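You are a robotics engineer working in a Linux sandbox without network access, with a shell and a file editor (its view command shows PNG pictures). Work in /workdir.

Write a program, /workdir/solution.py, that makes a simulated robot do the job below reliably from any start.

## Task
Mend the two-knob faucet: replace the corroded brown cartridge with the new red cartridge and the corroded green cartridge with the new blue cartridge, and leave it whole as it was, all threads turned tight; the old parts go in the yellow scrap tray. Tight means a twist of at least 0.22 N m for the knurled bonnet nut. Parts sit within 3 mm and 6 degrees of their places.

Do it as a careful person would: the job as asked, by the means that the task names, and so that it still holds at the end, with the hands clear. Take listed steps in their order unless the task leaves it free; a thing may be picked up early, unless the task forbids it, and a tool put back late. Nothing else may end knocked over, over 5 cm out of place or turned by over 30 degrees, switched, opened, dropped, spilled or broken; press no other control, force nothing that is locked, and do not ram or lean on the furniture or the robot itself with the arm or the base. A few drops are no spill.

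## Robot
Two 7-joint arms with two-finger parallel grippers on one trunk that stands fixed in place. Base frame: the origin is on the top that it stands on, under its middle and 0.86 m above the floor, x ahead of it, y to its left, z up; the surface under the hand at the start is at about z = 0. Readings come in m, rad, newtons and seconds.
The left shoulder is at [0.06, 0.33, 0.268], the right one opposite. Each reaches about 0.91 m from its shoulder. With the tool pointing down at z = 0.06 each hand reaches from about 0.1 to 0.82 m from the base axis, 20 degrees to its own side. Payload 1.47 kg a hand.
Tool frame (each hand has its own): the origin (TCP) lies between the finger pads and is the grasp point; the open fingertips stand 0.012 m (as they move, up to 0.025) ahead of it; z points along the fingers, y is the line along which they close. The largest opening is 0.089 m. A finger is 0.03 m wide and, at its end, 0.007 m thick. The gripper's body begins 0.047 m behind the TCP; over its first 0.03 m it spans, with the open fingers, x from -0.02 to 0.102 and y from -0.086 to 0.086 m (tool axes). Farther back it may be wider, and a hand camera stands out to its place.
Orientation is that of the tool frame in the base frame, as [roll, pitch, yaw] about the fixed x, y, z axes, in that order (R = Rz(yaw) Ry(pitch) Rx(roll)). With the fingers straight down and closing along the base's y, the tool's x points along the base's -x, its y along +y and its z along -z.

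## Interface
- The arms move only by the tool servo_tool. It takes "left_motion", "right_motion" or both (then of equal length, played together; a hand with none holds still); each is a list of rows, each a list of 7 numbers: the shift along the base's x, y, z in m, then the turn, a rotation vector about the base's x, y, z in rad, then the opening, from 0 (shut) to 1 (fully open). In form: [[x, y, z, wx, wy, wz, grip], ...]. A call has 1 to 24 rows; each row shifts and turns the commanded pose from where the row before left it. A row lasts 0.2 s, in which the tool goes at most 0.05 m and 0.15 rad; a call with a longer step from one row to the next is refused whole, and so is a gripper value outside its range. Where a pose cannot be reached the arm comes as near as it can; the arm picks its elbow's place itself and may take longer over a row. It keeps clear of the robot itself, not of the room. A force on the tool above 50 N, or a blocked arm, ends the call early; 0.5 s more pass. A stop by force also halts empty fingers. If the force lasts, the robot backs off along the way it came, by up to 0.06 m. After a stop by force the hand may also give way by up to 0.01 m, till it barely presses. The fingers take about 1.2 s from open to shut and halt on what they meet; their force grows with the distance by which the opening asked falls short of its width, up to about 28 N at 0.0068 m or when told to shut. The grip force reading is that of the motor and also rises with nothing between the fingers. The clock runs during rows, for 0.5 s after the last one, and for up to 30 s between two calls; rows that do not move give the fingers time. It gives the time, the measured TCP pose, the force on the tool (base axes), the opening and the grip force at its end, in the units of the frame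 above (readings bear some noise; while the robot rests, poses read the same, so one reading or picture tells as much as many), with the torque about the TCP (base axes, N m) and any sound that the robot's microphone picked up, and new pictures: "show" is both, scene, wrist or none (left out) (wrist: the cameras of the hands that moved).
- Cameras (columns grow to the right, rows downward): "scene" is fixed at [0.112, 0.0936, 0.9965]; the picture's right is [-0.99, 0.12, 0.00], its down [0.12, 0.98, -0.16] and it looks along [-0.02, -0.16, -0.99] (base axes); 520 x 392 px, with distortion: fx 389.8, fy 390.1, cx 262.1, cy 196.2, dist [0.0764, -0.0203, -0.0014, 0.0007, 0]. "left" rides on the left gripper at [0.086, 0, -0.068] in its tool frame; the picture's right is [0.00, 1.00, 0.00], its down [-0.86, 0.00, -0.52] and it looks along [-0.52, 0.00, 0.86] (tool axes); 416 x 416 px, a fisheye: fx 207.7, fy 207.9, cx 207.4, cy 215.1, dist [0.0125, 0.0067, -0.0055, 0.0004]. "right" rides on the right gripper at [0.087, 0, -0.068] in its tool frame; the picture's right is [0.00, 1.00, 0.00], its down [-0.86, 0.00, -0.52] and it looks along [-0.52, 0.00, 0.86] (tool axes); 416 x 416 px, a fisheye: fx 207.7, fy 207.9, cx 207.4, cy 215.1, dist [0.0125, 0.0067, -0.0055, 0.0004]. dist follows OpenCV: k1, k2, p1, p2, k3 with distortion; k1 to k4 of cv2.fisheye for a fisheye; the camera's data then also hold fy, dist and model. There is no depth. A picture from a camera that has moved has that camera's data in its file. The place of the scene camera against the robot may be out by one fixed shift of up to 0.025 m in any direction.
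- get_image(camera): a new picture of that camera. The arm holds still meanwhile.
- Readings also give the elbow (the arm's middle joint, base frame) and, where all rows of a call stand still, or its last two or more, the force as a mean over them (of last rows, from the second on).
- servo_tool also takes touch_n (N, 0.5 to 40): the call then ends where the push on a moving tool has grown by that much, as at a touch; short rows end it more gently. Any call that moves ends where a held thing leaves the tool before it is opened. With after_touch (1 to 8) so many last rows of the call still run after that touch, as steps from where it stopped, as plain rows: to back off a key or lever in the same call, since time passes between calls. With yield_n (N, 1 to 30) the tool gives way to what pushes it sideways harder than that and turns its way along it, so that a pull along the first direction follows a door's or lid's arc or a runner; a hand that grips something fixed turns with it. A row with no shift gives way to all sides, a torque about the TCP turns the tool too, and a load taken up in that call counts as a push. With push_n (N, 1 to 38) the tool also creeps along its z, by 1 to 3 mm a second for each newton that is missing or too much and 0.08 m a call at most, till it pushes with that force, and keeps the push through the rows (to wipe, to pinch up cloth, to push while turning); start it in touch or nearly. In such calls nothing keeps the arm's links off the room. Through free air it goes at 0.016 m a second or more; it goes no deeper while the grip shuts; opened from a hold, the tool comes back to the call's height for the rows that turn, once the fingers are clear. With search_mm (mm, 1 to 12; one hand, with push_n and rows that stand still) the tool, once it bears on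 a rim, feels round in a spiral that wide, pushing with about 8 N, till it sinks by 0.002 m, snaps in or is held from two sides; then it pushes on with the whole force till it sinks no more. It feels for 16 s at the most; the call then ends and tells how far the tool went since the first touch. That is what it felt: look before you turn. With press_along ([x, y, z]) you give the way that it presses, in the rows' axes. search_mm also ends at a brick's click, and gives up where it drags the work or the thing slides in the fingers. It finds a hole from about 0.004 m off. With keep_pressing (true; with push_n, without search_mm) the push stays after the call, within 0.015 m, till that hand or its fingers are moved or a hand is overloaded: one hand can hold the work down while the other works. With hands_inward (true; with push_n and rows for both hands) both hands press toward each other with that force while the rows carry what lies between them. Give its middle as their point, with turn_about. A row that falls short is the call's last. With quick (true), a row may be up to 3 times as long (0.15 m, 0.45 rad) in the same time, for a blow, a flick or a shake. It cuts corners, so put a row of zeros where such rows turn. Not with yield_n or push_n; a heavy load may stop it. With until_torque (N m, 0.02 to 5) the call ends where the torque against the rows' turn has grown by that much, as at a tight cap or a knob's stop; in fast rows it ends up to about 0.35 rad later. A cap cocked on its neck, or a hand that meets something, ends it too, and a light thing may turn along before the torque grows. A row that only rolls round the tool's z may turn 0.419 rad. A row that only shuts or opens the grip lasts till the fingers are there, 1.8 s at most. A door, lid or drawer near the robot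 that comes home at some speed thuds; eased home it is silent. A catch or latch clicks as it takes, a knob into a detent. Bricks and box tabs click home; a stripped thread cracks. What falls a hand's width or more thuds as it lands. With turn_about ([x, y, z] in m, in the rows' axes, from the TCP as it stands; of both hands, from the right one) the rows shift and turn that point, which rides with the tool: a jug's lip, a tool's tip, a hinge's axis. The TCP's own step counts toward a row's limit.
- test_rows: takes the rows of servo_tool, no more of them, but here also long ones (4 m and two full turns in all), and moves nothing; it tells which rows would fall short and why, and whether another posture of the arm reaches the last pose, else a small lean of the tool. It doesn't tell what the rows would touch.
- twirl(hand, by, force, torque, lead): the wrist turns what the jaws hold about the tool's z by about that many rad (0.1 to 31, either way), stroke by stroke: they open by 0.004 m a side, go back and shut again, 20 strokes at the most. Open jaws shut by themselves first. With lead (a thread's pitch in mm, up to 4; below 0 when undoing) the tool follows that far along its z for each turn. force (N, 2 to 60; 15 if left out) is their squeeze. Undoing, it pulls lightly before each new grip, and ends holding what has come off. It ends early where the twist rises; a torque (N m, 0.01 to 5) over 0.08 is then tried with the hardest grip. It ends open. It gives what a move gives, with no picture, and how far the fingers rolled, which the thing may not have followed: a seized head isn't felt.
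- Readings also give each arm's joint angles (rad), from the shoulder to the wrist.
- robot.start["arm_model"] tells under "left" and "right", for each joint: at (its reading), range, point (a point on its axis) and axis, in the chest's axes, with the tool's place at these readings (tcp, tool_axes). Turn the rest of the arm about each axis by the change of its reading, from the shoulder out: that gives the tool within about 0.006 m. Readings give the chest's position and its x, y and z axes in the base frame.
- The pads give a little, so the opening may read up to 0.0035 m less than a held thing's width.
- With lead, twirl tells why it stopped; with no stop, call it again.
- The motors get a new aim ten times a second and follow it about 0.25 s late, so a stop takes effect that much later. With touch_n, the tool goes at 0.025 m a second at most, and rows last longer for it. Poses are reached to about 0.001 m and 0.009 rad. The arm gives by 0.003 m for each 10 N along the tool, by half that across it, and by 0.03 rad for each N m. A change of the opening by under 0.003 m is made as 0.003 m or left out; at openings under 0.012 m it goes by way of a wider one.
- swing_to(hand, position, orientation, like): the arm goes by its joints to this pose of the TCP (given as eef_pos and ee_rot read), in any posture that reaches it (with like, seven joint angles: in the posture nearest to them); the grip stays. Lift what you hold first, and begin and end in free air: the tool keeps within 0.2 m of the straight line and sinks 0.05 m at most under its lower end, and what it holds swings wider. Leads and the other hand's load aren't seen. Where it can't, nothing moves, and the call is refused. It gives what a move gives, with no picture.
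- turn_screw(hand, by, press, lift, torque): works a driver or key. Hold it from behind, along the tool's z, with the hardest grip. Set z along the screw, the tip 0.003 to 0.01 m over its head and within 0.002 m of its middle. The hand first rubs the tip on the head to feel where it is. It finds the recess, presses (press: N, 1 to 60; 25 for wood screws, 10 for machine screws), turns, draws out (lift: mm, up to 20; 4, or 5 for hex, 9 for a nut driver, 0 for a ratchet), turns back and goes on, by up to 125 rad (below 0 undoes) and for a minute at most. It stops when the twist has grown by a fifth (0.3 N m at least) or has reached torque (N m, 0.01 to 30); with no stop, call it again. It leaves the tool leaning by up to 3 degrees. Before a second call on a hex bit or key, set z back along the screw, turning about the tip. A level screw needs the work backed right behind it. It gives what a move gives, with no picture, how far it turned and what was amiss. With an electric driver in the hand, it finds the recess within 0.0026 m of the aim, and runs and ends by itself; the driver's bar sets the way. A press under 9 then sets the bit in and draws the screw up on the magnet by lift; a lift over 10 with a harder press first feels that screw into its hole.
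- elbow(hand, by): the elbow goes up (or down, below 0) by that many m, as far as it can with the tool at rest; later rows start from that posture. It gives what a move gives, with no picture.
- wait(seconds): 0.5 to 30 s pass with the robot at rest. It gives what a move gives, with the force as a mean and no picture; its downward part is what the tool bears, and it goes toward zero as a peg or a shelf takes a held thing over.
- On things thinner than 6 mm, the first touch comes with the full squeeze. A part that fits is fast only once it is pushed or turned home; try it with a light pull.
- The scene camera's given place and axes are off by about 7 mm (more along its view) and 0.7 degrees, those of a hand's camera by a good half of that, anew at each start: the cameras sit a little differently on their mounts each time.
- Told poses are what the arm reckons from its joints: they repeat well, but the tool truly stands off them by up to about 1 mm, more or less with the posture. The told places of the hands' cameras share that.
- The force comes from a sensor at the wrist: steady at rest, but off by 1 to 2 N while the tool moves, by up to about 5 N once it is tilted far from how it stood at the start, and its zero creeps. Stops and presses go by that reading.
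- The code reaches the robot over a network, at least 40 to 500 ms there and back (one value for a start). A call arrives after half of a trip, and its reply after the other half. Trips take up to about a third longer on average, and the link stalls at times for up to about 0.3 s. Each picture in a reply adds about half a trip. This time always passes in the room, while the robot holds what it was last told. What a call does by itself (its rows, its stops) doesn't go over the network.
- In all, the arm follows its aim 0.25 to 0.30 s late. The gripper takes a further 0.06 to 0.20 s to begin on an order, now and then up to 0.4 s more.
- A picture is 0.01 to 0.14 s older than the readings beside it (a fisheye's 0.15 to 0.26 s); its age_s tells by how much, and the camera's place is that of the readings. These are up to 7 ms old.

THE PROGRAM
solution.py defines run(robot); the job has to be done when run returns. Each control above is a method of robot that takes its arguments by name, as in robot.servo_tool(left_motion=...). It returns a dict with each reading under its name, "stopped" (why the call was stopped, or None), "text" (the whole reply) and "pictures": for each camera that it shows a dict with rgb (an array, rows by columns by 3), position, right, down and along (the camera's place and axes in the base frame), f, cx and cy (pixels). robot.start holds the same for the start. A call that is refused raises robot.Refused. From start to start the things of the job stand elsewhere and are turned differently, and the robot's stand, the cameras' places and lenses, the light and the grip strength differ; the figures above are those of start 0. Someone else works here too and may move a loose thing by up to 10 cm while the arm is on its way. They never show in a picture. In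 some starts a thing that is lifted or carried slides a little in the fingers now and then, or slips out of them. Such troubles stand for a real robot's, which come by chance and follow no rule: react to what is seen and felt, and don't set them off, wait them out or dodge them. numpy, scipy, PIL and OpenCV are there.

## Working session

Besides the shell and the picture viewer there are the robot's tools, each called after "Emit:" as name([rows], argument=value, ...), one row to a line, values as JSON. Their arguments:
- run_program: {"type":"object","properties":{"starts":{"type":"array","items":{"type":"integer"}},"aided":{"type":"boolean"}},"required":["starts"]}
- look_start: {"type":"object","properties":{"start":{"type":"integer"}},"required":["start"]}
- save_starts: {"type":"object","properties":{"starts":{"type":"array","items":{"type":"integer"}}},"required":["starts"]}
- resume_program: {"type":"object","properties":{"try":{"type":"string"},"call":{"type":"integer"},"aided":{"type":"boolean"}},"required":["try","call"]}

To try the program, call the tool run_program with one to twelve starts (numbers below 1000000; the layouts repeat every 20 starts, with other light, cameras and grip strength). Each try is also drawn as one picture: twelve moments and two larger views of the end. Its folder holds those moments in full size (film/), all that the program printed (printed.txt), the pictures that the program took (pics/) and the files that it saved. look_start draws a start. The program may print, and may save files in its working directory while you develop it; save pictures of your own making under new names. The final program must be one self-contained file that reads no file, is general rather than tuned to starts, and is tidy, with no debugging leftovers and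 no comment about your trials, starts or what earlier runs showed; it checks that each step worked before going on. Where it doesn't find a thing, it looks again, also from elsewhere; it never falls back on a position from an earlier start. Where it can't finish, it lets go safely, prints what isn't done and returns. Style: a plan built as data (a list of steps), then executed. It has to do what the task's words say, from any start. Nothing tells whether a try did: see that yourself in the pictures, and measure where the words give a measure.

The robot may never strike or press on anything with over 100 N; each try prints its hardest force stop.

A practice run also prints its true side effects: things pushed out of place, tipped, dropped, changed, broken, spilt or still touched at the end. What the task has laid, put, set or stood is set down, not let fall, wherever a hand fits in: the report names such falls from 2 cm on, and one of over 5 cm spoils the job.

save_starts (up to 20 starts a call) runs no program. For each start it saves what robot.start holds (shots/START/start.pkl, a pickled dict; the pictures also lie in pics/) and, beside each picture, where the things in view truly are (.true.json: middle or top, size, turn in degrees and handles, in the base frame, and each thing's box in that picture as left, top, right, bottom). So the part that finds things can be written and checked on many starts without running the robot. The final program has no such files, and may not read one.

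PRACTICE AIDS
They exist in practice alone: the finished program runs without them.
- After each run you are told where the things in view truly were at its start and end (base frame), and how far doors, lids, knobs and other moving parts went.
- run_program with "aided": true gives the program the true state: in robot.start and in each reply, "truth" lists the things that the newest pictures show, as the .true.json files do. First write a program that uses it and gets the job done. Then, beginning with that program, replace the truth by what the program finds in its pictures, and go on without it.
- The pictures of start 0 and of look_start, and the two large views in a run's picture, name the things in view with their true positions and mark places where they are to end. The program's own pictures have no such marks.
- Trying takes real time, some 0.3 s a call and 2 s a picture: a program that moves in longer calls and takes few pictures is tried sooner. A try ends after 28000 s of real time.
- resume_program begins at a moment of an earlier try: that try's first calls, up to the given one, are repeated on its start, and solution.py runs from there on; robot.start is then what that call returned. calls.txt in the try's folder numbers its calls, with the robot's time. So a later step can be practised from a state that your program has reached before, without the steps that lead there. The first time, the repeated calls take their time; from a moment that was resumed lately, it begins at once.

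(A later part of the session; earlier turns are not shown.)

Emit:
run_program(starts=[1,2,3,6], aided=true)

```text
start 1: the program ran to its end; ended at 100 s after 70 calls; force stops 0; side effects: none; picture: runs/008_start1/film.png
truly, at the start (base frame, m): new red cartridge middle [0.185, -0.2, 0.03], turned -44.0 degrees; new blue cartridge middle [0.147, -0.135, 0.01], turned 90.0 degrees; chrome spout cover middle [0.301, 0.07, 0.096], turned -90.0 degrees; red faucet knob middle [0.335, 0.121, 0.106], turned -90.0 degrees; blue faucet knob middle [0.335, 0.019, 0.106], turned -90.0 degrees; scrap top [0.345, 0.278, 0.016], turned -90.0 degrees; yellow scrap tray middle [0.345, 0.278, 0.023], turned -90.0 degrees; shaker start key middle [0.46, 0.115, 0.035], slid to -0.0 (shut 0.0, open 0.003); shaker cradle middle [0.505, 0.098, 0.049], turned to -0.0 degrees (shut 0.0, open 8.0); faucet body middle [0.335, 0.07, 0.045], turned -90.0 degrees; brush washer key middle [0.46, -0.07, 0.038], slid to -0.0 (shut 0.0, open 0.003); battery charger middle [0.543, 0.25, 0.024], turned -90.0 degrees; rechargeable battery middle [0.536, 0.054, 0.058], turned 0.0 degrees; brush washer plug middle [0.726, 0.21, 0.192], turned -90.0 degrees; battery charger plug middle [0.726, 0.27, 0.192], turned -90.0 degrees; polish shaker middle [0.498, 0.09, 0.03], turned -90.0 degrees
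truly, at the end (base frame, m): new red cartridge middle [0.185, -0.2, 0.03], turned -44.0 degrees; new blue cartridge middle [0.147, -0.135, 0.01], turned 90.0 degrees; chrome spout cover middle [0.301, 0.071, 0.096], turned -90.0 degrees; red faucet knob middle [0.336, 0.121, 0.111], turned -90.0 degrees; blue faucet knob middle [0.336, 0.02, 0.108], turned -90.0 degrees; scrap top [0.345, 0.279, 0.016], turned -90.0 degrees; faucet body middle [0.335, 0.071, 0.045], turned -90.0 degrees; brush washer key middle [0.46, -0.07, 0.038], slid to -0.0 (shut 0.0, open 0.003); shaker start key middle [0.46, 0.115, 0.035], slid to -0.0 (shut 0.0, open 0.003); yellow scrap tray middle [0.345, 0.279, 0.023], turned -90.0 degrees; faucet repair board middle [0.295, 0.071, 0.02], turned -90.0 degrees; shaker cradle middle [0.505, 0.098, 0.049], turned to -0.0 degrees (shut 0.0, open 8.0); brush washer middle [0.513, -0.09, 0.073], turned -90.0 degrees; polish shaker middle [0.498, 0.09, 0.03], turned -90.0 degrees; rechargeable battery middle [0.536, 0.054, 0.058], turned 0.0 degrees; charger switch middle [0.515, 0.29, 0.027], turned to -0.0 degrees (shut 0.0, open 50.0)
truly, parts that move: shaker start key slides from 0 (shut) to 3 (open) mm: -0 at the start, -0 to -0 on the way, -0 at the end; shaker cradle turns from 0 (shut) to 8 (open) degrees: -0 at the start, -0 to -0 on the way, -0 at the end; brush washer key slides from 0 (shut) to 3 (open) mm: -0 at the start, -0 to -0 on the way, -0 at the end; charger switch turns from 0 (shut) to 50 (open) degrees: -0 at the start, -0 to -0 on the way, -0 at the end
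0.001] F [-1.5  1.1 -8.1] T [0.06 0.02 0.  ] g 0.0404  ['heard: pop']
     H [-1.6  0.4  9.4] [0.3368 0.0231 0.1529]
pull l t 75.0 [0.3349 0.1213 0.1308] e [ 0.1 -0.3  1.2] [-0.     0.004 -0.002] F [-0.8  1.  -5.3] T [0.05 0.   0.01] g 0.0404  
     H [-0.4  0.6  8.1] [0.3371 0.0229 0.1525]
pull l t 76.2 [0.3348 0.1218 0.1327] e [ 0.2 -0.8  1.3] [-0.     0.002 -0.002] F [-0.2  0.1 -5.4] T [0.04 0.   0.  ] g 0.0404  
     H [-0.6  0.3  8.5] [0.3371 0.0229 0.1525]
pull l t 77.3 [0.3349 0.1216 0.1344] e [ 0.1 -0.6  1.6] [-0.     0.004 -0.002] F [-0.4  0.5 -1.7] T [-0.05 -0.03  0.  ] g 0.0404  
     H [-0.6  0.3  8.7] [0.337  0.0229 0.1525]
up l t 78.4 [0.3344 0.1217 0.1662] e [ 0.6 -0.7 -0.2] [-0.     0.004 -0.002] F [ 0.  -0.3 -0.9] T [0.05 0.   0.  ] g 0.0404  
    new red cartridge [0.185, -0.2, 0.03] -44.0 0 [0.0, 0.06]
    new blue cartridge [0.147, -0.135, 0.01] 90.0 90 [-0.004, 0.023]
    red faucet knob [0.335, 0.121, 0.153] -90.0 1 [0.137, 0.17]
    blue faucet knob [0.336, 0.02, 0.108] -90.0 3 [0.091, 0.126]
    corroded brown cartridge [0.335, 0.122, 0.082] -90.0 0 [0.052, 0.112]
touch l t 84.2 [0.3343 0.1217 0.1315] e [0. 0. 0.] [0. 0. 0.] F [ 0.5 -0.5 -4. ] T [ 0.01 -0.02  0.  ] g 0.0404 stopped in row 1 (left hand): the force on the tool changed by as much as was asked; the commanded p 
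push l t 85.3 [0.3348 0.1214 0.1316] e [-0.5  0.3 -2.1] [-0.     0.002  0.   ] F [ 0.1  0.  -1.1] T [0.   0.01 0.  ] g 0.0404  
push l t 86.4 [0.3352 0.1212 0.1313] e [-0.9  0.5 -3.8] [ 0.001  0.004 -0.   ] F [-0.4  0.4  3.1] T [0.01 0.01 0.  ] g 0.0404  
push l t 87.6 [0.3356 0.121  0.1304] e [-1.3  0.7 -4.9] [ 0.001  0.004 -0.   ] F [-0.7  0.3  4.8] T [ 0.03 -0.02  0.  ] g 0.0404  
push l t 88.7 [0.3359 0.1207 0.1297] e [-1.6  1.  -6.2] [ 0.001  0.004 -0.   ] F [-1.3  1.2  7.4] T [0.03 0.06 0.  ] g 0.0404  
push l t 89.8 [0.3359 0.1207 0.1295] e [-1.6  1.  -8. ] [ 0.003  0.006 -0.   ] F [-1.6  1.3 10.3] T [0.06 0.05 0.01] g 0.0404  
push l t 90.9 [0.3362 0.1207 0.1273] e [-1.9  1.  -7.8] [ 0.002  0.006 -0.   ] F [-2.1  1.2 10.3] T [0.07 0.01 0.01] g 0.0404  
push l t 92.1 [0.3363 0.1207 0.1248] e [-2.   1.  -7.3] [ 0.002  0.006 -0.   ] F [-2.2  1.3 10.5] T [0.09 0.04 0.  ] g 0.0404  
push l t 93.2 [0.3361 0.1207 0.1236] e [-1.8  1.  -8.1] [ 0.002  0.006 -0.   ] F [-2.1  1.3 10.2] T [0.09 0.05 0.01] g 0.0404  
    red faucet knob [0.336, 0.121, 0.111] -90.0 1 [0.094, 0.127]
    blue faucet knob [0.336, 0.02, 0.108] -90.0 3 [0.091, 0.126]
real 222.40887713432312

start 2: the program ran to its end; ended at 78 s after 70 calls; force stops 0; side effects: none; picture: runs/008_start2/film.png
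truly, at the start (base frame, m): new red cartridge middle [0.223, -0.198, 0.042], turned 151.0 degrees; new blue cartridge middle [0.13, -0.163, 0.03], turned 102.0 degrees; chrome spout cover middle [0.251, 0.07, 0.096], turned -90.0 degrees; red faucet knob middle [0.285, 0.121, 0.106], turned -90.0 degrees; blue faucet knob middle [0.285, 0.019, 0.106], turned -90.0 degrees; scrap top [0.259, 0.217, 0.016], turned -7.0 degrees; brush washer key middle [0.41, -0.07, 0.038], slid to -0.0 (shut 0.0, open 0.003); brush washer middle [0.463, -0.09, 0.073], turned -90.0 degrees; toothbrush dock plug middle [0.676, -0.19, 0.192], turned -90.0 degrees; faucet body middle [0.285, 0.07, 0.045], turned -90.0 degrees; shaker start key middle [0.41, 0.115, 0.035], slid to -0.0 (shut 0.0, open 0.003); yellow scrap tray middle [0.259, 0.217, 0.023], turned -7.0 degrees; shaker cradle middle [0.455, 0.098, 0.049], turned to -0.0 degrees (shut 0.0, open 8.0); water flosser plug middle [0.676, -0.25, 0.192], turned -90.0 degrees; rechargeable battery middle [0.486, 0.054, 0.058], turned 0.0 degrees; charger switch middle [0.465, 0.29, 0.027], turned to -0.0 degrees (shut 0.0, open 50.0)
truly, at the end (base frame, m): new red cartridge middle [0.223, -0.198, 0.042], turned 151.0 degrees; new blue cartridge middle [0.13, -0.163, 0.03], turned 102.0 degrees; chrome spout cover middle [0.25, 0.071, 0.096], turned -90.0 degrees; red faucet knob middle [0.285, 0.121, 0.11], turned -90.0 degrees; blue faucet knob middle [0.285, 0.021, 0.108], turned -90.0 degrees; scrap top [0.259, 0.218, 0.016], turned -7.0 degrees; faucet body middle [0.284, 0.071, 0.045], turned -90.0 degrees; yellow scrap tray middle [0.259, 0.218, 0.023], turned -7.0 degrees; brush washer key middle [0.41, -0.07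, 0.038], slid to -0.0 (shut 0.0, open 0.003); shaker start key middle [0.41, 0.115, 0.035], slid to -0.0 (shut 0.0, open 0.003); faucet repair board middle [0.245, 0.071, 0.02], turned -90.0 degrees; shaker cradle middle [0.455, 0.098, 0.049], turned to -0.0 degrees (shut 0.0, open 8.0); brush washer middle [0.463, -0.09, 0.073], turned -90.0 degrees; polish shaker middle [0.448, 0.09, 0.03], turned -90.0 degrees; rechargeable battery middle [0.486, 0.054, 0.058], turned 0.0 degrees; charger switch middle [0.465, 0.29, 0.027], turned to -0.0 degrees (shut 0.0, open 50.0)
truly, parts that move: brush washer key slides from 0 (shut) to 3 (open) mm: -0 at the start, -0 to -0 on the way, -0 at the end; shaker start key slides from 0 (shut) to 3 (open) mm: -0 at the start, -0 to -0 on the way, -0 at the end; shaker cradle turns from 0 (shut) to 8 (open) degrees: -0 at the start, -0 to -0 on the way, -0 at the end; charger switch turns from 0 (shut) to 50 (open) degrees: -0 at the start, -0 to -0 on the way, -0 at the end
] [ 0.002  0.002 -0.002] F [-0.6  1.1 -7.1] T [-0.01  0.01  0.  ] g 0.0403  
     H [-1.6 -1.5 11.8] [0.2869 0.0228 0.1523]
pull l t 59.9 [0.2846 0.1214 0.1317] e [ 0.4 -0.4  0.3] [ 0.004  0.002 -0.002] F [-0.9  0.9 -4.3] T [-0.02  0.01  0.  ] g 0.0403  
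     H [-1.4 -1.7 11.8] [0.2869 0.0228 0.1523]
pull l t 60.7 [0.2844 0.1214 0.1327] e [ 0.6 -0.4  1.3] [ 0.004  0.002 -0.002] F [-0.5  0.7 -4.1] T [-0.04  0.01  0.  ] g 0.0403  
     H [-1.5 -1.5 11.7] [0.2869 0.0228 0.1523]
pull l t 61.6 [0.2849 0.1213 0.1364] e [ 0.1 -0.3 -0.4] [ 0.004  0.002 -0.002] F [-0.1  0.2 -0.5] T [-0.03 -0.01  0.  ] g 0.0403  
     H [-1.3 -1.6 11.8] [0.2869 0.0228 0.1523]
up l t 62.4 [0.2848 0.1219 0.1659] e [ 0.2 -0.9  0.1] [ 0.004  0.001 -0.002] F [-0.2  0.2 -0.7] T [-0.01  0.    0.  ] g 0.0403  
    new red cartridge [0.223, -0.197, 0.042] 151.0 0 [0.012, 0.072]
    new blue cartridge [0.13, -0.163, 0.03] 102.0 0 [0.0, 0.06]
    red faucet knob [0.285, 0.121, 0.154] -90.0 0 [0.138, 0.17]
    blue faucet knob [0.285, 0.021, 0.108] -90.0 2 [0.091, 0.125]
    corroded brown cartridge [0.284, 0.122, 0.082] -90.0 0 [0.052, 0.112]
touch l t 66.4 [0.2845 0.1223 0.1312] e [0. 0. 0.] [0. 0. 0.] F [-0.4  0.9 -3.9] T [-0.03  0.02  0.  ] g 0.0403 stopped in row 1 (left hand): the force on the tool changed by as much as was asked; the commanded p 
push l t 67.2 [0.285  0.1211 0.1316] e [-0.5  1.2 -2.4] [-0.     0.001 -0.   ] F [-1.1  1.8 -0.6] T [-0.01  0.02  0.  ] g 0.0403  
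push l t 68.0 [0.2853 0.1208 0.1314] e [-0.8  1.5 -4.2] [0.002 0.001 0.002] F [-1.5  1.1  3.3] T [-0.05  0.01  0.01] g 0.0403  
push l t 68.8 [0.2857 0.1209 0.1303] e [-1.2  1.4 -5.1] [0.003 0.003 0.002] F [-1.6  1.2  5.4] T [0.01 0.04 0.01] g 0.0403  
push l t 69.6 [0.2858 0.1203 0.1295] e [-1.3  2.  -6.3] [0.003 0.003 0.002] F [-2.4  1.6  7.8] T [0.   0.06 0.  ] g 0.0403  
push l t 70.4 [0.286  0.1205 0.1286] e [-1.5  1.8 -7.4] [0.005 0.004 0.002] F [-2.7  1.8 10.2] T [0.01 0.07 0.01] g 0.0403  
push l t 71.2 [0.286  0.1202 0.1264] e [-1.5  2.1 -7.2] [0.003 0.005 0.002] F [-3.   1.7 10.3] T [0.   0.07 0.01] g 0.0403  
push l t 72.0 [0.286  0.1205 0.1244] e [-1.5  1.8 -7.2] [0.005 0.005 0.003] F [-3.   1.7 10.3] T [0.   0.04 0.01] g 0.0403  
push l t 72.8 [0.2857 0.1202 0.1224] e [-1.2  2.1 -7.2] [0.003 0.005 0.002] F [-2.6  1.6  9.8] T [0.02 0.04 0.01] g 0.0403  
    red faucet knob [0.285, 0.121, 0.11] -90.0 1 [0.093, 0.126]
    blue faucet knob [0.285, 0.021, 0.108] -90.0 2 [0.091, 0.125]
real 181.70391583442688

start 3: the program ran to its end; ended at 105 s after 71 calls; force stops 0; side effects: none; picture: runs/008_start3/film.png
truly, at the start (base frame, m): new red cartridge middle [0.378, -0.005, 0.042], turned 17.0 degrees; new blue cartridge middle [0.183, 0.038, 0.03], turned 153.0 degrees; chrome spout cover middle [0.301, 0.12, 0.096], turned -90.0 degrees; red faucet knob middle [0.335, 0.171, 0.106], turned -90.0 degrees; blue faucet knob middle [0.335, 0.069, 0.106], turned -90.0 degrees; scrap top [0.345, 0.328, 0.016], turned -90.0 degrees; yellow scrap tray middle [0.345, 0.328, 0.023], turned -90.0 degrees; faucet body middle [0.335, 0.12, 0.045], turned -90.0 degrees; brush washer key middle [0.46, -0.02, 0.038], slid to -0.0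 (shut 0.0, open 0.003); shaker start key middle [0.46, 0.165, 0.035], slid to -0.0 (shut 0.0, open 0.003); shaker cradle middle [0.505, 0.148, 0.049], turned to -0.0 degrees (shut 0.0, open 8.0); faucet repair board middle [0.295, 0.12, 0.02], turned -90.0 degrees; nail lamp timer key middle [0.498, 0.538, 0.086], slid to -0.0 (shut 0.0, open 0.003); brush washer middle [0.513, -0.04, 0.073], turned -90.0 degrees; battery charger middle [0.543, 0.3, 0.024], turned -90.0 degrees; gel nail swatch middle [0.272, 0.46, 0.004], turned 0.0 degrees
truly, at the end (base frame, m): new red cartridge middle [0.379, -0.005, 0.042], turned 17.0 degrees; new blue cartridge middle [0.183, 0.038, 0.03], turned 153.0 degrees; chrome spout cover middle [0.301, 0.12, 0.096], turned -90.0 degrees; red faucet knob middle [0.335, 0.171, 0.106], turned -90.0 degrees; blue faucet knob middle [0.335, 0.069, 0.107], turned -92.0 degrees; scrap top [0.346, 0.328, 0.016], turned -90.0 degrees; faucet body middle [0.335, 0.12, 0.045], turned -90.0 degrees; yellow scrap tray middle [0.346, 0.328, 0.023], turned -90.0 degrees; brush washer key middle [0.46, -0.02, 0.038], slid to -0.0 (shut 0.0, open 0.003); shaker start key middle [0.46, 0.165, 0.035], slid to -0.0 (shut 0.0, open 0.003); faucet repair board middle [0.296, 0.12, 0.02], turned -90.0 degrees; shaker cradle middle [0.505, 0.148, 0.049], turned to -0.0 degrees (shut 0.0, open 8.0); brush washer middle [0.513, -0.04, 0.073], turned -90.0 degrees; polish shaker middle [0.498, 0.14, 0.03], turned -90.0 degrees; rechargeable battery middle [0.536, 0.104, 0.058], turned 0.0 degrees; charger switch middle [0.515, 0.34, 0.027], turned to -0.0 degrees (shut 0.0, open 50.0)
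truly, parts that move: brush washer key slides from 0 (shut) to 3 (open) mm: -0 at the start, -0 to -0 on the way, -0 at the end; shaker start key slides from 0 (shut) to 3 (open) mm: -0 at the start, -0 to -0 on the way, -0 at the end; shaker cradle turns from 0 (shut) to 8 (open) degrees: -0 at the start, -0 to -0 on the way, -0 at the end; nail lamp timer key slides from 0 (shut) to 3 (open) mm: -0 at the start, -0 to -0 on the way, -0 at the end; charger switch turns from 0 (shut) to 50 (open) degrees: -0 at the start, -0 to -0 on the way, -0 at the end
04 -0.04  0.  ] g 0.0405  
     H [-2.6 -2.3 11.7] [0.3358 0.0723 0.1516]
pull l t 78.8 [0.3343 0.1716 0.1299] e [ 0.7 -0.6  2.1] [ 0.004  0.002 -0.002] F [-0.2  0.4 -7.6] T [-0.05 -0.03  0.01] g 0.0405  
     H [-2.6 -2.3 11.4] [0.3358 0.0724 0.1516]
pull l t 80.0 [0.3348 0.1718 0.1332] e [ 0.2 -0.8  0.8] [ 0.004  0.002 -0.002] F [-0.8  0.8 -4. ] T [-0.06 -0.02  0.01] g 0.0405  
     H [-2.5 -2.  11.6] [0.3358 0.0724 0.1516]
pull l t 81.3 [0.3352 0.1713 0.1366] e [-0.2 -0.3 -0.6] [ 0.005  0.004 -0.002] F [-0.2  0.8 -0.7] T [-0.13 -0.06  0.01] g 0.0405  
     H [-2.6 -2.  11.7] [0.3358 0.0724 0.1516]
up l t 82.5 [0.3342 0.1722 0.1656] e [ 0.8 -1.2  0.4] [ 0.004  0.001 -0.002] F [-0.3  0.5 -0.4] T [-0.07 -0.05  0.  ] g 0.0405  
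    new red cartridge [0.378, -0.005, 0.042] 17.0 0 [0.012, 0.072]
    new blue cartridge [0.183, 0.038, 0.03] 153.0 0 [0.0, 0.06]
    red faucet knob [0.335, 0.171, 0.153] -90.0 0 [0.137, 0.169]
    blue faucet knob [0.335, 0.069, 0.107] -92.0 0 [0.091, 0.123]
    corroded brown cartridge [0.334, 0.171, 0.082] -90.0 0 [0.052, 0.112]
touch l t 89.1 [0.3348 0.1716 0.12  ] e [0. 0. 0.] [0. 0. 0.] F [-0.4  0.5  1.7] T [-0.06 -0.04  0.01] g 0.0405 stopped in row 1 (left hand): the force on the tool changed by as much as was asked; the commanded p 
push l t 90.3 [0.335  0.1716 0.12  ] e [-0.2  0.  -2. ] [0. 0. 0.] F [-2.   1.7  5.2] T [-0.07 -0.05  0.01] g 0.0405  
push l t 91.4 [0.3351 0.1716 0.1199] e [-0.3  0.  -3.9] [ 0.    -0.001  0.   ] F [-4.3  3.  10.6] T [-0.04  0.05  0.01] g 0.0405  
push l t 92.6 [0.3353 0.1715 0.1198] e [-0.5  0.1 -5.8] [ 0.    -0.001  0.   ] F [-6.5  4.2 15.6] T [-0.01  0.09  0.01] g 0.0405  
push l t 93.7 [0.3355 0.1713 0.1198] e [-0.7  0.3 -7.8] [ 0.001  0.    -0.   ] F [-6.8  4.9 19.2] T [-0.02  0.08  0.01] g 0.0405  
push l t 95.0 [0.335  0.1715 0.1188] e [-0.2  0.1 -8.8] [ 0.003  0.002 -0.   ] F [-9.9  6.9 23. ] T [-0.06  0.08  0.01] g 0.0405  ['heard: snap']
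push l t 96.1 [0.3352 0.1712 0.1182] e [ -0.4   0.4 -10.2] [0.003 0.002 0.002] F [-12.4   7.4  26.3] T [-0.09  0.12 -0.01] g 0.0405  
push l t 97.3 [0.3352 0.171  0.1165] e [ -0.4   0.6 -10.5] [0.003 0.002 0.002] F [-12.3   6.5  26.4] T [-0.07  0.1  -0.01] g 0.0405  
push l t 98.4 [0.3353 0.1707 0.1156] e [ -0.5   0.9 -11.6] [0.005 0.004 0.002] F [-11.7   4.5  27.3] T [-0.09  0.12  0.  ] g 0.0405  
    red faucet knob [0.335, 0.171, 0.106] -90.0 0 [0.09, 0.122]
    blue faucet knob [0.335, 0.069, 0.107] -92.0 0 [0.091, 0.123]
real 259.6607747077942

start 6: the program ran to its end; ended at 95 s after 71 calls; force stops 0; side effects: none; picture: runs/008_start6/film.png
truly, at the start (base frame, m): new red cartridge middle [0.266, -0.179, 0.042], turned 45.0 degrees; new blue cartridge middle [0.342, -0.227, 0.042], turned -171.0 degrees; chrome spout cover middle [0.301, -0.03, 0.096], turned -90.0 degrees; red faucet knob middle [0.335, 0.021, 0.106], turned -90.0 degrees; blue faucet knob middle [0.335, -0.081, 0.106], turned -90.0 degrees; scrap top [0.345, 0.178, 0.016], turned -90.0 degrees; brush washer key middle [0.46, -0.17, 0.038], slid to -0.0 (shut 0.0, open 0.003); brush washer middle [0.513, -0.19, 0.073], turned -90.0 degrees; toothbrush dock plug middle [0.726, -0.29, 0.192], turned -90.0 degrees; faucet body middle [0.335, -0.03, 0.045], turned -90.0 degrees; water flosser plug middle [0.726, -0.35, 0.192], turned -90.0 degrees; shaker start key middle [0.46, 0.015, 0.035], slid to -0.0 (shut 0.0, open 0.003); shaker cradle middle [0.505, -0.002, 0.049], turned to -0.0 degrees (shut 0.0, open 8.0); flosser wand middle [0.471, -0.54, 0.126], turned -90.0 degrees; yellow scrap tray middle [0.345, 0.178, 0.023], turned -90.0 degrees; flosser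 switch middle [0.492, -0.485, 0.038], turned to -0.0 degrees (shut 0.0, open 50.0)
truly, at the end (base frame, m): new red cartridge middle [0.267, -0.179, 0.042], turned 45.0 degrees; new blue cartridge middle [0.343, -0.227, 0.042], turned -171.0 degrees; chrome spout cover middle [0.302, -0.03, 0.096], turned -89.0 degrees; red faucet knob middle [0.335, 0.022, 0.107], turned -91.0 degrees; blue faucet knob middle [0.336, -0.08, 0.106], turned -90.0 degrees; scrap top [0.345, 0.178, 0.016], turned -90.0 degrees; faucet body middle [0.335, -0.029, 0.045], turned -90.0 degrees; brush washer key middle [0.46, -0.17, 0.038], slid to -0.0 (shut 0.0, open 0.003); yellow scrap tray middle [0.345, 0.178, 0.023], turned -90.0 degrees; shaker start key middle [0.46, 0.015, 0.035], slid to -0.0 (shut 0.0, open 0.003); faucet repair board middle [0.295, -0.03, 0.02], turned -90.0 degrees; shaker cradle middle [0.505, -0.002, 0.049], turned to -0.0 degrees (shut 0.0, open 8.0); brush washer middle [0.513, -0.19, 0.073], turned -90.0 degrees; polish shaker middle [0.498, -0.01, 0.03], turned -90.0 degrees; rechargeable battery middle [0.536, -0.046, 0.058], turned 0.0 degrees; charger switch middle [0.515, 0.19, 0.027], turned to -0.0 degrees (shut 0.0, open 50.0)
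truly, parts that move: brush washer key slides from 0 (shut) to 3 (open) mm: -0 at the start, -0 to -0 on the way, -0 at the end; shaker start key slides from 0 (shut) to 3 (open) mm: -0 at the start, -0 to -0 on the way, -0 at the end; shaker cradle turns from 0 (shut) to 8 (open) degrees: -0 at the start, -0 to -0 on the way, -0 at the end; flosser switch turns from 0 (shut) to 50 (open) degrees: -0 at the start, -0 to -0 on the way, -0 at the end; charger switch turns from 0 (shut) to 50 (open) degrees: -0 at the start, -0 to -0 on the way, -0 at the end
0.0227 0.1225] e [ 0.8 -1.7  9.5] [-0.001 -0.004  0.002] F [  5.   -4.2 -18.1] T [-0.1  -0.17  0.  ] g 0.0404  
     H [-6.5 -3.3 16.1] [ 0.3365 -0.0774  0.1502]
pull l t 72.5 [0.3337 0.0227 0.1241] e [ 1.3 -1.7  9.9] [-0.003 -0.004  0.002] F [  4.8  -3.5 -18.8] T [-0.08 -0.11  0.  ] g 0.0404  
     H [-6.2 -3.7 16.2] [ 0.3366 -0.0776  0.1503]
pull l t 73.6 [0.3336 0.023  0.1262] e [ 1.4 -2.   9.8] [-0.003 -0.006  0.002] F [  4.2  -3.1 -18.9] T [-0.07 -0.14 -0.01] g 0.0404  
     H [-5.9 -3.8 16.3] [ 0.3369 -0.0775  0.1503]
pull l t 74.6 [0.3335 0.0231 0.128 ] e [ 1.5 -2.1 10. ] [-0.003 -0.006  0.002] F [  4.3  -3.1 -19.1] T [-0.08 -0.14  0.  ] g 0.0404  
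     H [-5.9 -3.7 16.2] [ 0.3369 -0.0776  0.1503]
up l t 75.7 [0.3349 0.0207 0.1686] e [ 0.1  0.3 -0.6] [0.003 0.002 0.002] F [ 0.  -0.1 -0.7] T [ 0.   -0.02  0.  ] g 0.0404  
    new red cartridge [0.267, -0.179, 0.042] 45.0 0 [0.012, 0.072]
    new blue cartridge [0.343, -0.227, 0.042] -171.0 0 [0.012, 0.072]
    red faucet knob [0.335, 0.02, 0.155] -90.0 2 [0.139, 0.172]
    blue faucet knob [0.336, -0.08, 0.106] -90.0 0 [0.09, 0.122]
    corroded brown cartridge [0.334, 0.022, 0.082] -90.0 0 [0.052, 0.112]
touch l t 81.0 [0.3347 0.0214 0.1349] e [0. 0. 0.] [0. 0. 0.] F [-0.2  0.3 -0.9] T [-0.04 -0.03 -0.01] g 0.0404 stopped in row 1 (left hand): the force on the tool changed by as much as was asked; the commanded p 
push l t 82.0 [0.3349 0.0212 0.1338] e [-0.2  0.2 -0.9] [0. 0. 0.] F [-0.3  0.3 -0.7] T [-0.04 -0.06 -0.01] g 0.0404  
push l t 83.1 [0.335  0.0211 0.1314] e [-0.3  0.3 -0.5] [0. 0. 0.] F [-0.2  0.1 -0.8] T [-0.02 -0.03  0.  ] g 0.0404  
push l t 84.2 [0.335  0.0211 0.1294] e [-0.3  0.3 -0.5] [0. 0. 0.] F [-0.1  0.1 -0.7] T [-0.01 -0.02  0.  ] g 0.0404  
push l t 85.3 [0.335  0.021  0.1271] e [-0.3  0.4 -0.2] [0. 0. 0.] F [-0.2  0.  -0.6] T [ 0.01 -0.04  0.01] g 0.0404  
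push l t 86.4 [0.335  0.0212 0.1258] e [-0.3  0.2 -0.9] [0. 0. 0.] F [-0.2  0.2 -0.6] T [-0.02 -0.04  0.  ] g 0.0404  
push l t 87.4 [0.3348 0.0213 0.1229] e [-0.1  0.1 -0. ] [0. 0. 0.] F [-0.2  0.2 -0.6] T [-0.04 -0.03  0.  ] g 0.0404  
push l t 88.5 [0.3349 0.0213 0.121 ] e [-0.2  0.1 -0.1] [0. 0. 0.] F [ 0.   0.1 -0.5] T [-0.02 -0.03 -0.01] g 0.0404  
push l t 89.5 [0.335  0.0212 0.1202] e [-0.3  0.2 -1.3] [0. 0. 0.] F [-0.1  0.1  0.1] T [-0.03 -0.03  0.  ] g 0.0404  
    red faucet knob [0.335, 0.022, 0.107] -91.0 0 [0.091, 0.123]
    blue faucet knob [0.336, -0.08, 0.106] -90.0 0 [0.09, 0.122]
real 208.15697717666626
```

```bash
cd /workdir; ls runs; cat runs/008_start1/printed.txt | cut -c1-220; grep real runs/*/printed.txt
```

```text
002_start14
003_start0
004_start0
005_start0
006_start0
007_start0
008_start1
008_start2
008_start3
008_start6
[ 0.3476 -0.6737 -0.0801  2.6359  0.4337  1.0866  1.6659]
swung l t 5.5 [0.3342 0.1684 0.2506] e [0. 0. 0.] [0. 0. 0.] F [-0.5  0.9  0.6] T [-0.09 -0.06  0.05] g 0.0888  
[ 0.326 -0.674 -0.063  2.637  0.447  1.093  1.651]
[ 0.8593 -0.1399  0.      2.2479 -0.      1.0335  2.4299]
swung r t 12.1 [ 0.335  -0.0111  0.2103] e [0. 0. 0.] [0. 0. 0.] F [ 0.4  0.1 -0.1] T [-0.02  0.06  0.01] g 0.0888  
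[ 0.817 -0.138  0.044  2.244  0.005  1.037  2.431]
 l t 14.1 [0.3358 0.1187 0.1595] e [-0.8 -0.3 -0.5] [-0.007 -0.001 -0.003] F [-0.7  0.9  0.7] T [-0.08 -0.09  0.06] g 0.0  
touch l t 15.8 [0.3364 0.1185 0.1502] e [0. 0. 0.] [0. 0. 0.] F [-1.2  2.   2.3] T [-0.06 -0.07  0.06] g 0.0 stopped in row 1 (left hand): the force on the tool changed by as much as was asked; the commanded p 
 r t 17.6 [0.3347 0.019  0.1177] e [0.3 0.  0.3] [ 0.003 -0.002  0.003] F [ 0.2 -0.1 -0.3] T [0.01 0.03 0.01] g 0.056  
press l t 19.1 [0.3366 0.1185 0.15  ] e [-0.2  0.  -6.8] [ 0.    -0.002  0.001] F [-8.8  3.3 17. ] T [0.06 0.16 0.08] g 0.0  
shut r t 21.4 [0.3348 0.0188 0.1186] e [ 0.2  0.2 -0.6] [0.002 0.    0.003] F [ 0.3 -0.2 -0.3] T [0.02 0.02 0.  ] g 0.0404  
pull r t 22.6 [0.3348 0.0188 0.1186] e [0.2 0.2 1.4] [0.002 0.    0.003] F [ 1.9  1.5 -4.6] T [ 0.09  0.   -0.01] g 0.0404  
     H [-8.4  3.1 16.7] [0.3368 0.1184 0.15  ]
pull r t 23.7 [0.3348 0.0187 0.1186] e [0.2 0.3 3.4] [0.002 0.    0.003] F [ 2.9  3.2 -9.9] T [ 0.07 -0.04 -0.01] g 0.0404  
     H [-8.1  3.2 16.6] [0.3368 0.1184 0.15  ]
pull r t 24.9 [0.3345 0.0188 0.1187] e [0.5 0.2 5.3] [0.003 0.    0.005] F [  3.9   5.2 -13.9] T [ 0.06 -0.05 -0.05] g 0.0404  
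     H [-8.1  3.5 16.6] [0.3369 0.1185 0.1501]
pull r t 26.0 [0.334  0.0185 0.123 ] e [1.  0.5 3. ] [ 0.003 -0.002  0.003] F [ 0.3  0.3 -8.6] T [0.01 0.   0.  ] g 0.0404  ['heard: pop']
     H [-7.8  3.  16.4] [0.3369 0.1182 0.1499]
pull r t 27.2 [0.3348 0.0193 0.1263] e [ 0.2 -0.3  1.7] [0.003 0.    0.003] F [-0.6 -0.7 -8.1] T [-0.04  0.02  0.  ] g 0.0404  
     H [-5.9  3.4 15.5] [0.3369 0.1182 0.1499]
pull r t 28.3 [0.335  0.0189 0.1275] e [0.  0.1 2.5] [0.002 0.    0.003] F [ 0.1  0.  -8.3] T [-0.01  0.02  0.  ] g 0.0404  
     H [-6.1  3.4 15.4] [0.3369 0.1181 0.1499]
pull r t 29.4 [0.3348 0.0188 0.1306] e [0.2 0.2 1.4] [0.002 0.    0.003] F [-0.6 -0.7 -5.9] T [0. 0. 0.] g 0.0404  
     H [-5.7  3.2 15. ] [0.3369 0.1181 0.1498]
pull r t 30.6 [0.3348 0.0192 0.1324] e [ 0.2 -0.2  1.6] [0.002 0.    0.003] F [ 0.3  0.3 -4.6] T [-0.04  0.03  0.  ] g 0.0404  
     H [-5.8  3.5 15.2] [0.337  0.1181 0.1498]
pull r t 31.8 [0.3349 0.0192 0.137 ] e [ 0.1 -0.2 -1. ] [0.002 0.002 0.003] F [-0.1  0.1 -0.6] T [-0.01 -0.01  0.  ] g 0.0404  
     H [-5.6  3.3 15. ] [0.337  0.1181 0.1498]
up r t 33.0 [0.3347 0.0191 0.1664] e [ 0.3 -0.1 -0.4] [0.002 0.    0.003] F [ 0.4  0.2 -0.4] T [-0.03  0.07  0.01] g 0.0404  
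    new red cartridge [0.185, -0.2, 0.03] -44.0 0 [0.0, 0.06]
    new blue cartridge [0.147, -0.135, 0.01] 90.0 90 [-0.004, 0.023]
    red faucet knob [0.336, 0.121, 0.106] -90.0 0 [0.09, 0.122]
    blue faucet knob [0.335, 0.019, 0.154] -90.0 0 [0.138, 0.17]
    corroded green cartridge [0.335, 0.019, 0.082] -90.0 0 [0.052, 0.112]
touch r t 38.6 [0.3343 0.0189 0.1311] e [0. 0. 0.] [0. 0. 0.] F [ 0.9  0.9 -3. ] T [-0.02  0.03  0.01] g 0.0404 stopped in row 1 (right hand): the force on the tool changed by as much as was asked; the commanded  
push r t 39.8 [0.3346 0.0192 0.1312] e [-0.3 -0.3 -2.1] [0. 0. 0.] F [ 0.1  0.3 -0.6] T [-0.05  0.02  0.01] g 0.0404  
push r t 40.9 [0.3352 0.0199 0.131 ] e [-0.9 -1.  -3.9] [ 0.     0.001 -0.   ] F [-0.3 -0.7  3.6] T [-0.04  0.08  0.01] g 0.0404  
push r t 42.0 [0.3354 0.0201 0.13  ] e [-1.1 -1.2 -4.9] [-0.002  0.001  0.001] F [-0.2 -0.7  5.4] T [-0.04  0.08  0.01] g 0.0404  
push r t 43.2 [0.3359 0.0204 0.1293] e [-1.6 -1.5 -6.2] [-0.002  0.001  0.001] F [-0.4 -1.1  7.8] T [-0.03  0.08  0.01] g 0.0404  
push r t 44.3 [0.3361 0.0204 0.1293] e [-1.8 -1.5 -8.2] [-0.004  0.003  0.001] F [-0.8 -1.2 10.2] T [-0.06  0.06  0.01] g 0.0404  
push r t 45.4 [0.336  0.0202 0.1272] e [-1.7 -1.3 -8.1] [-0.004  0.003  0.001] F [-0.8 -1.3 10.7] T [-0.1   0.07  0.01] g 0.0404  
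push r t 46.5 [0.3363 0.0205 0.1254] e [-2.  -1.6 -8.3] [-0.004  0.003  0.001] F [-1.1 -1.2 10.6] T [-0.11  0.08  0.01] g 0.0404  
push r t 47.7 [0.3362 0.0206 0.1232] e [-1.9 -1.7 -8.1] [-0.004  0.003  0.001] F [-1.2 -2.1 10.7] T [-0.07  0.08  0.01] g 0.0404  
    red faucet knob [0.336, 0.121, 0.106] -90.0 0 [0.09, 0.122]
    blue faucet knob [0.336, 0.02, 0.11] -90.0 1 [0.094, 0.127]
[ 0.7754 -0.4278 -0.0826  2.5004  0.4265  0.8163  2.0104]
swung r t 55.8 [ 0.3348 -0.0283  0.2511] e [0. 0. 0.] [0. 0. 0.] F [ 0.3  0.3 -0.3] T [-0.03  0.05  0.03] g 0.056  
[ 0.796 -0.428 -0.099  2.499  0.417  0.813  2.019]
[ 0.5773 -0.4691 -0.0001  2.5402 -0.0001  1.0703  2.1482]
swung l t 57.8 [0.3353 0.1506 0.21  ] e [0. 0. 0.] [0. 0. 0.] F [-0.1  0.  -0.3] T [ 0.   -0.01  0.  ] g 0.0  
[ 0.604 -0.468 -0.023  2.539 -0.014  1.07   2.161]
 r t 59.9 [0.3352 0.0216 0.1582] e [-0.2  0.   0.8] [0.002 0.003 0.003] F [ 0.1  0.2 -0.1] T [-0.03  0.02  0.02] g 0.0  
touch r t 61.4 [0.3351 0.0213 0.1542] e [0. 0. 0.] [0. 0. 0.] F [0.2 0.5 0.5] T [-0.04  0.03  0.02] g 0.0 stopped in row 1 (right hand): the force on the tool changed by as much as was asked; the commanded  
 l t 63.2 [0.3347 0.121  0.118 ] e [0.3 0.  0. ] [-0.     0.004 -0.001] F [ 0.  -0.3 -0.2] T [0.04 0.   0.  ] g 0.0556  
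press r t 64.7 [0.3371 0.0231 0.1534] e [-2.  -1.8 -6.2] [-0.006  0.004  0.001] F [-1.5 -0.3 10.4] T [-0.07  0.16  0.04] g 0.0  
shut l t 67.0 [0.335  0.1212 0.1185] e [ 0.  -0.2 -0.5] [-0.     0.005 -0.001] F [ 2.5 -1.8 -0.2] T [ 0.02 -0.03  0.01] g 0.0404  
pull l t 68.1 [0.335  0.1212 0.1185] e [ 0.  -0.2  1.5] [-0.     0.004 -0.001] F [ 2.5 -1.8 -4.4] T [-0.02 -0.09  0.01] g 0.0404  
     H [-1.4 -0.3 10.3] [0.3373 0.0232 0.1534]
pull l t 69.3 [0.3345 0.1213 0.1185] e [ 0.5 -0.3  3.5] [-0.     0.004 -0.003] F [ 3.  -3.2 -8.1] T [-0.03 -0.12  0.06] g 0.0404  
     H [-1.5 -0.3 10.4] [0.3372 0.0232 0.1533]
pull l t 70.4 [0.3341 0.1215 0.1184] e [ 0.9 -0.5  5.6] [-0.002  0.004 -0.003] F [  4.5  -4.1 -10.9] T [-0.04 -0.18  0.05] g 0.0404  
     H [-1.4 -0.3 10.3] [0.3372 0.0232 0.1533]
pull l t 71.6 [0.334  0.1215 0.1185] e [ 1.  -0.5  7.5] [-0.002  0.006 -0.003] F [  7.1  -5.9 -15.9] T [-0.01 -0.22  0.06] g 0.0404  
     H [-1.4 -0.5 10.6] [0.3372 0.0232 0.1533]
pull l t 72.7 [0.3338 0.1215 0.1189] e [ 1.2 -0.5  9.1] [-0.005  0.002 -0.001] F [  5.4  -7.8 -18.7] T [ 0.03 -0.21  0.04] g 0.0404  
     H [-1.8  0.2 10.9] [0.337  0.0232 0.1534]
pull l t 73.9 [0.3335 0.123  0.1266] e [ 1.5 -2.   3.4] [-0.003 -0.002 -0.001] F [-1.5  1.1 -8.1] T [0.06 0.02 0.  ] g 0.0404  ['heard: pop']
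     H [-1.6  0.4  9.4] [0.3368 0.0231 0.1529]
pull l t 75.0 [0.3349 0.1213 0.1308] e [ 0.1 -0.3  1.2] [-0.     0.004 -0.002] F [-0.8  1.  -5.3] T [0.05 0.   0.01] g 0.0404  
     H [-0.4  0.6  8.1] [0.3371 0.0229 0.1525]
pull l t 76.2 [0.3348 0.1218 0.1327] e [ 0.2 -0.8  1.3] [-0.     0.002 -0.002] F [-0.2  0.1 -5.4] T [0.04 0.   0.  ] g 0.0404  
     H [-0.6  0.3  8.5] [0.3371 0.0229 0.1525]
pull l t 77.3 [0.3349 0.1216 0.1344] e [ 0.1 -0.6  1.6] [-0.     0.004 -0.002] F [-0.4  0.5 -1.7] T [-0.05 -0.03  0.  ] g 0.0404  
     H [-0.6  0.3  8.7] [0.337  0.0229 0.1525]
up l t 78.4 [0.3344 0.1217 0.1662] e [ 0.6 -0.7 -0.2] [-0.     0.004 -0.002] F [ 0.  -0.3 -0.9] T [0.05 0.   0.  ] g 0.0404  
    new red cartridge [0.185, -0.2, 0.03] -44.0 0 [0.0, 0.06]
    new blue cartridge [0.147, -0.135, 0.01] 90.0 90 [-0.004, 0.023]
    red faucet knob [0.335, 0.121, 0.153] -90.0 1 [0.137, 0.17]
    blue faucet knob [0.336, 0.02, 0.108] -90.0 3 [0.091, 0.126]
    corroded brown cartridge [0.335, 0.122, 0.082] -90.0 0 [0.052, 0.112]
touch l t 84.2 [0.3343 0.1217 0.1315] e [0. 0. 0.] [0. 0. 0.] F [ 0.5 -0.5 -4. ] T [ 0.01 -0.02  0.  ] g 0.0404 stopped in row 1 (left hand): the force on the tool changed by as much as was asked; the commanded p 
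push l t 85.3 [0.3348 0.1214 0.1316] e [-0.5  0.3 -2.1] [-0.     0.002  0.   ] F [ 0.1  0.  -1.1] T [0.   0.01 0.  ] g 0.0404  
push l t 86.4 [0.3352 0.1212 0.1313] e [-0.9  0.5 -3.8] [ 0.001  0.004 -0.   ] F [-0.4  0.4  3.1] T [0.01 0.01 0.  ] g 0.0404  
push l t 87.6 [0.3356 0.121  0.1304] e [-1.3  0.7 -4.9] [ 0.001  0.004 -0.   ] F [-0.7  0.3  4.8] T [ 0.03 -0.02  0.  ] g 0.0404  
push l t 88.7 [0.3359 0.1207 0.1297] e [-1.6  1.  -6.2] [ 0.001  0.004 -0.   ] F [-1.3  1.2  7.4] T [0.03 0.06 0.  ] g 0.0404  
push l t 89.8 [0.3359 0.1207 0.1295] e [-1.6  1.  -8. ] [ 0.003  0.006 -0.   ] F [-1.6  1.3 10.3] T [0.06 0.05 0.01] g 0.0404  
push l t 90.9 [0.3362 0.1207 0.1273] e [-1.9  1.  -7.8] [ 0.002  0.006 -0.   ] F [-2.1  1.2 10.3] T [0.07 0.01 0.01] g 0.0404  
push l t 92.1 [0.3363 0.1207 0.1248] e [-2.   1.  -7.3] [ 0.002  0.006 -0.   ] F [-2.2  1.3 10.5] T [0.09 0.04 0.  ] g 0.0404  
push l t 93.2 [0.3361 0.1207 0.1236] e [-1.8  1.  -8.1] [ 0.002  0.006 -0.   ] F [-2.1  1.3 10.2] T [0.09 0.05 0.01] g 0.0404  
    red faucet knob [0.336, 0.121, 0.111] -90.0 1 [0.094, 0.127]
    blue faucet knob [0.336, 0.02, 0.108] -90.0 3 [0.091, 0.126]
real 222.40887713432312
runs/008_start1/printed.txt:real 222.40887713432312
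runs/008_start2/printed.txt:real 181.70391583442688
runs/008_start3/printed.txt:real 259.6607747077942
runs/008_start6/printed.txt:real 208.15697717666626
```

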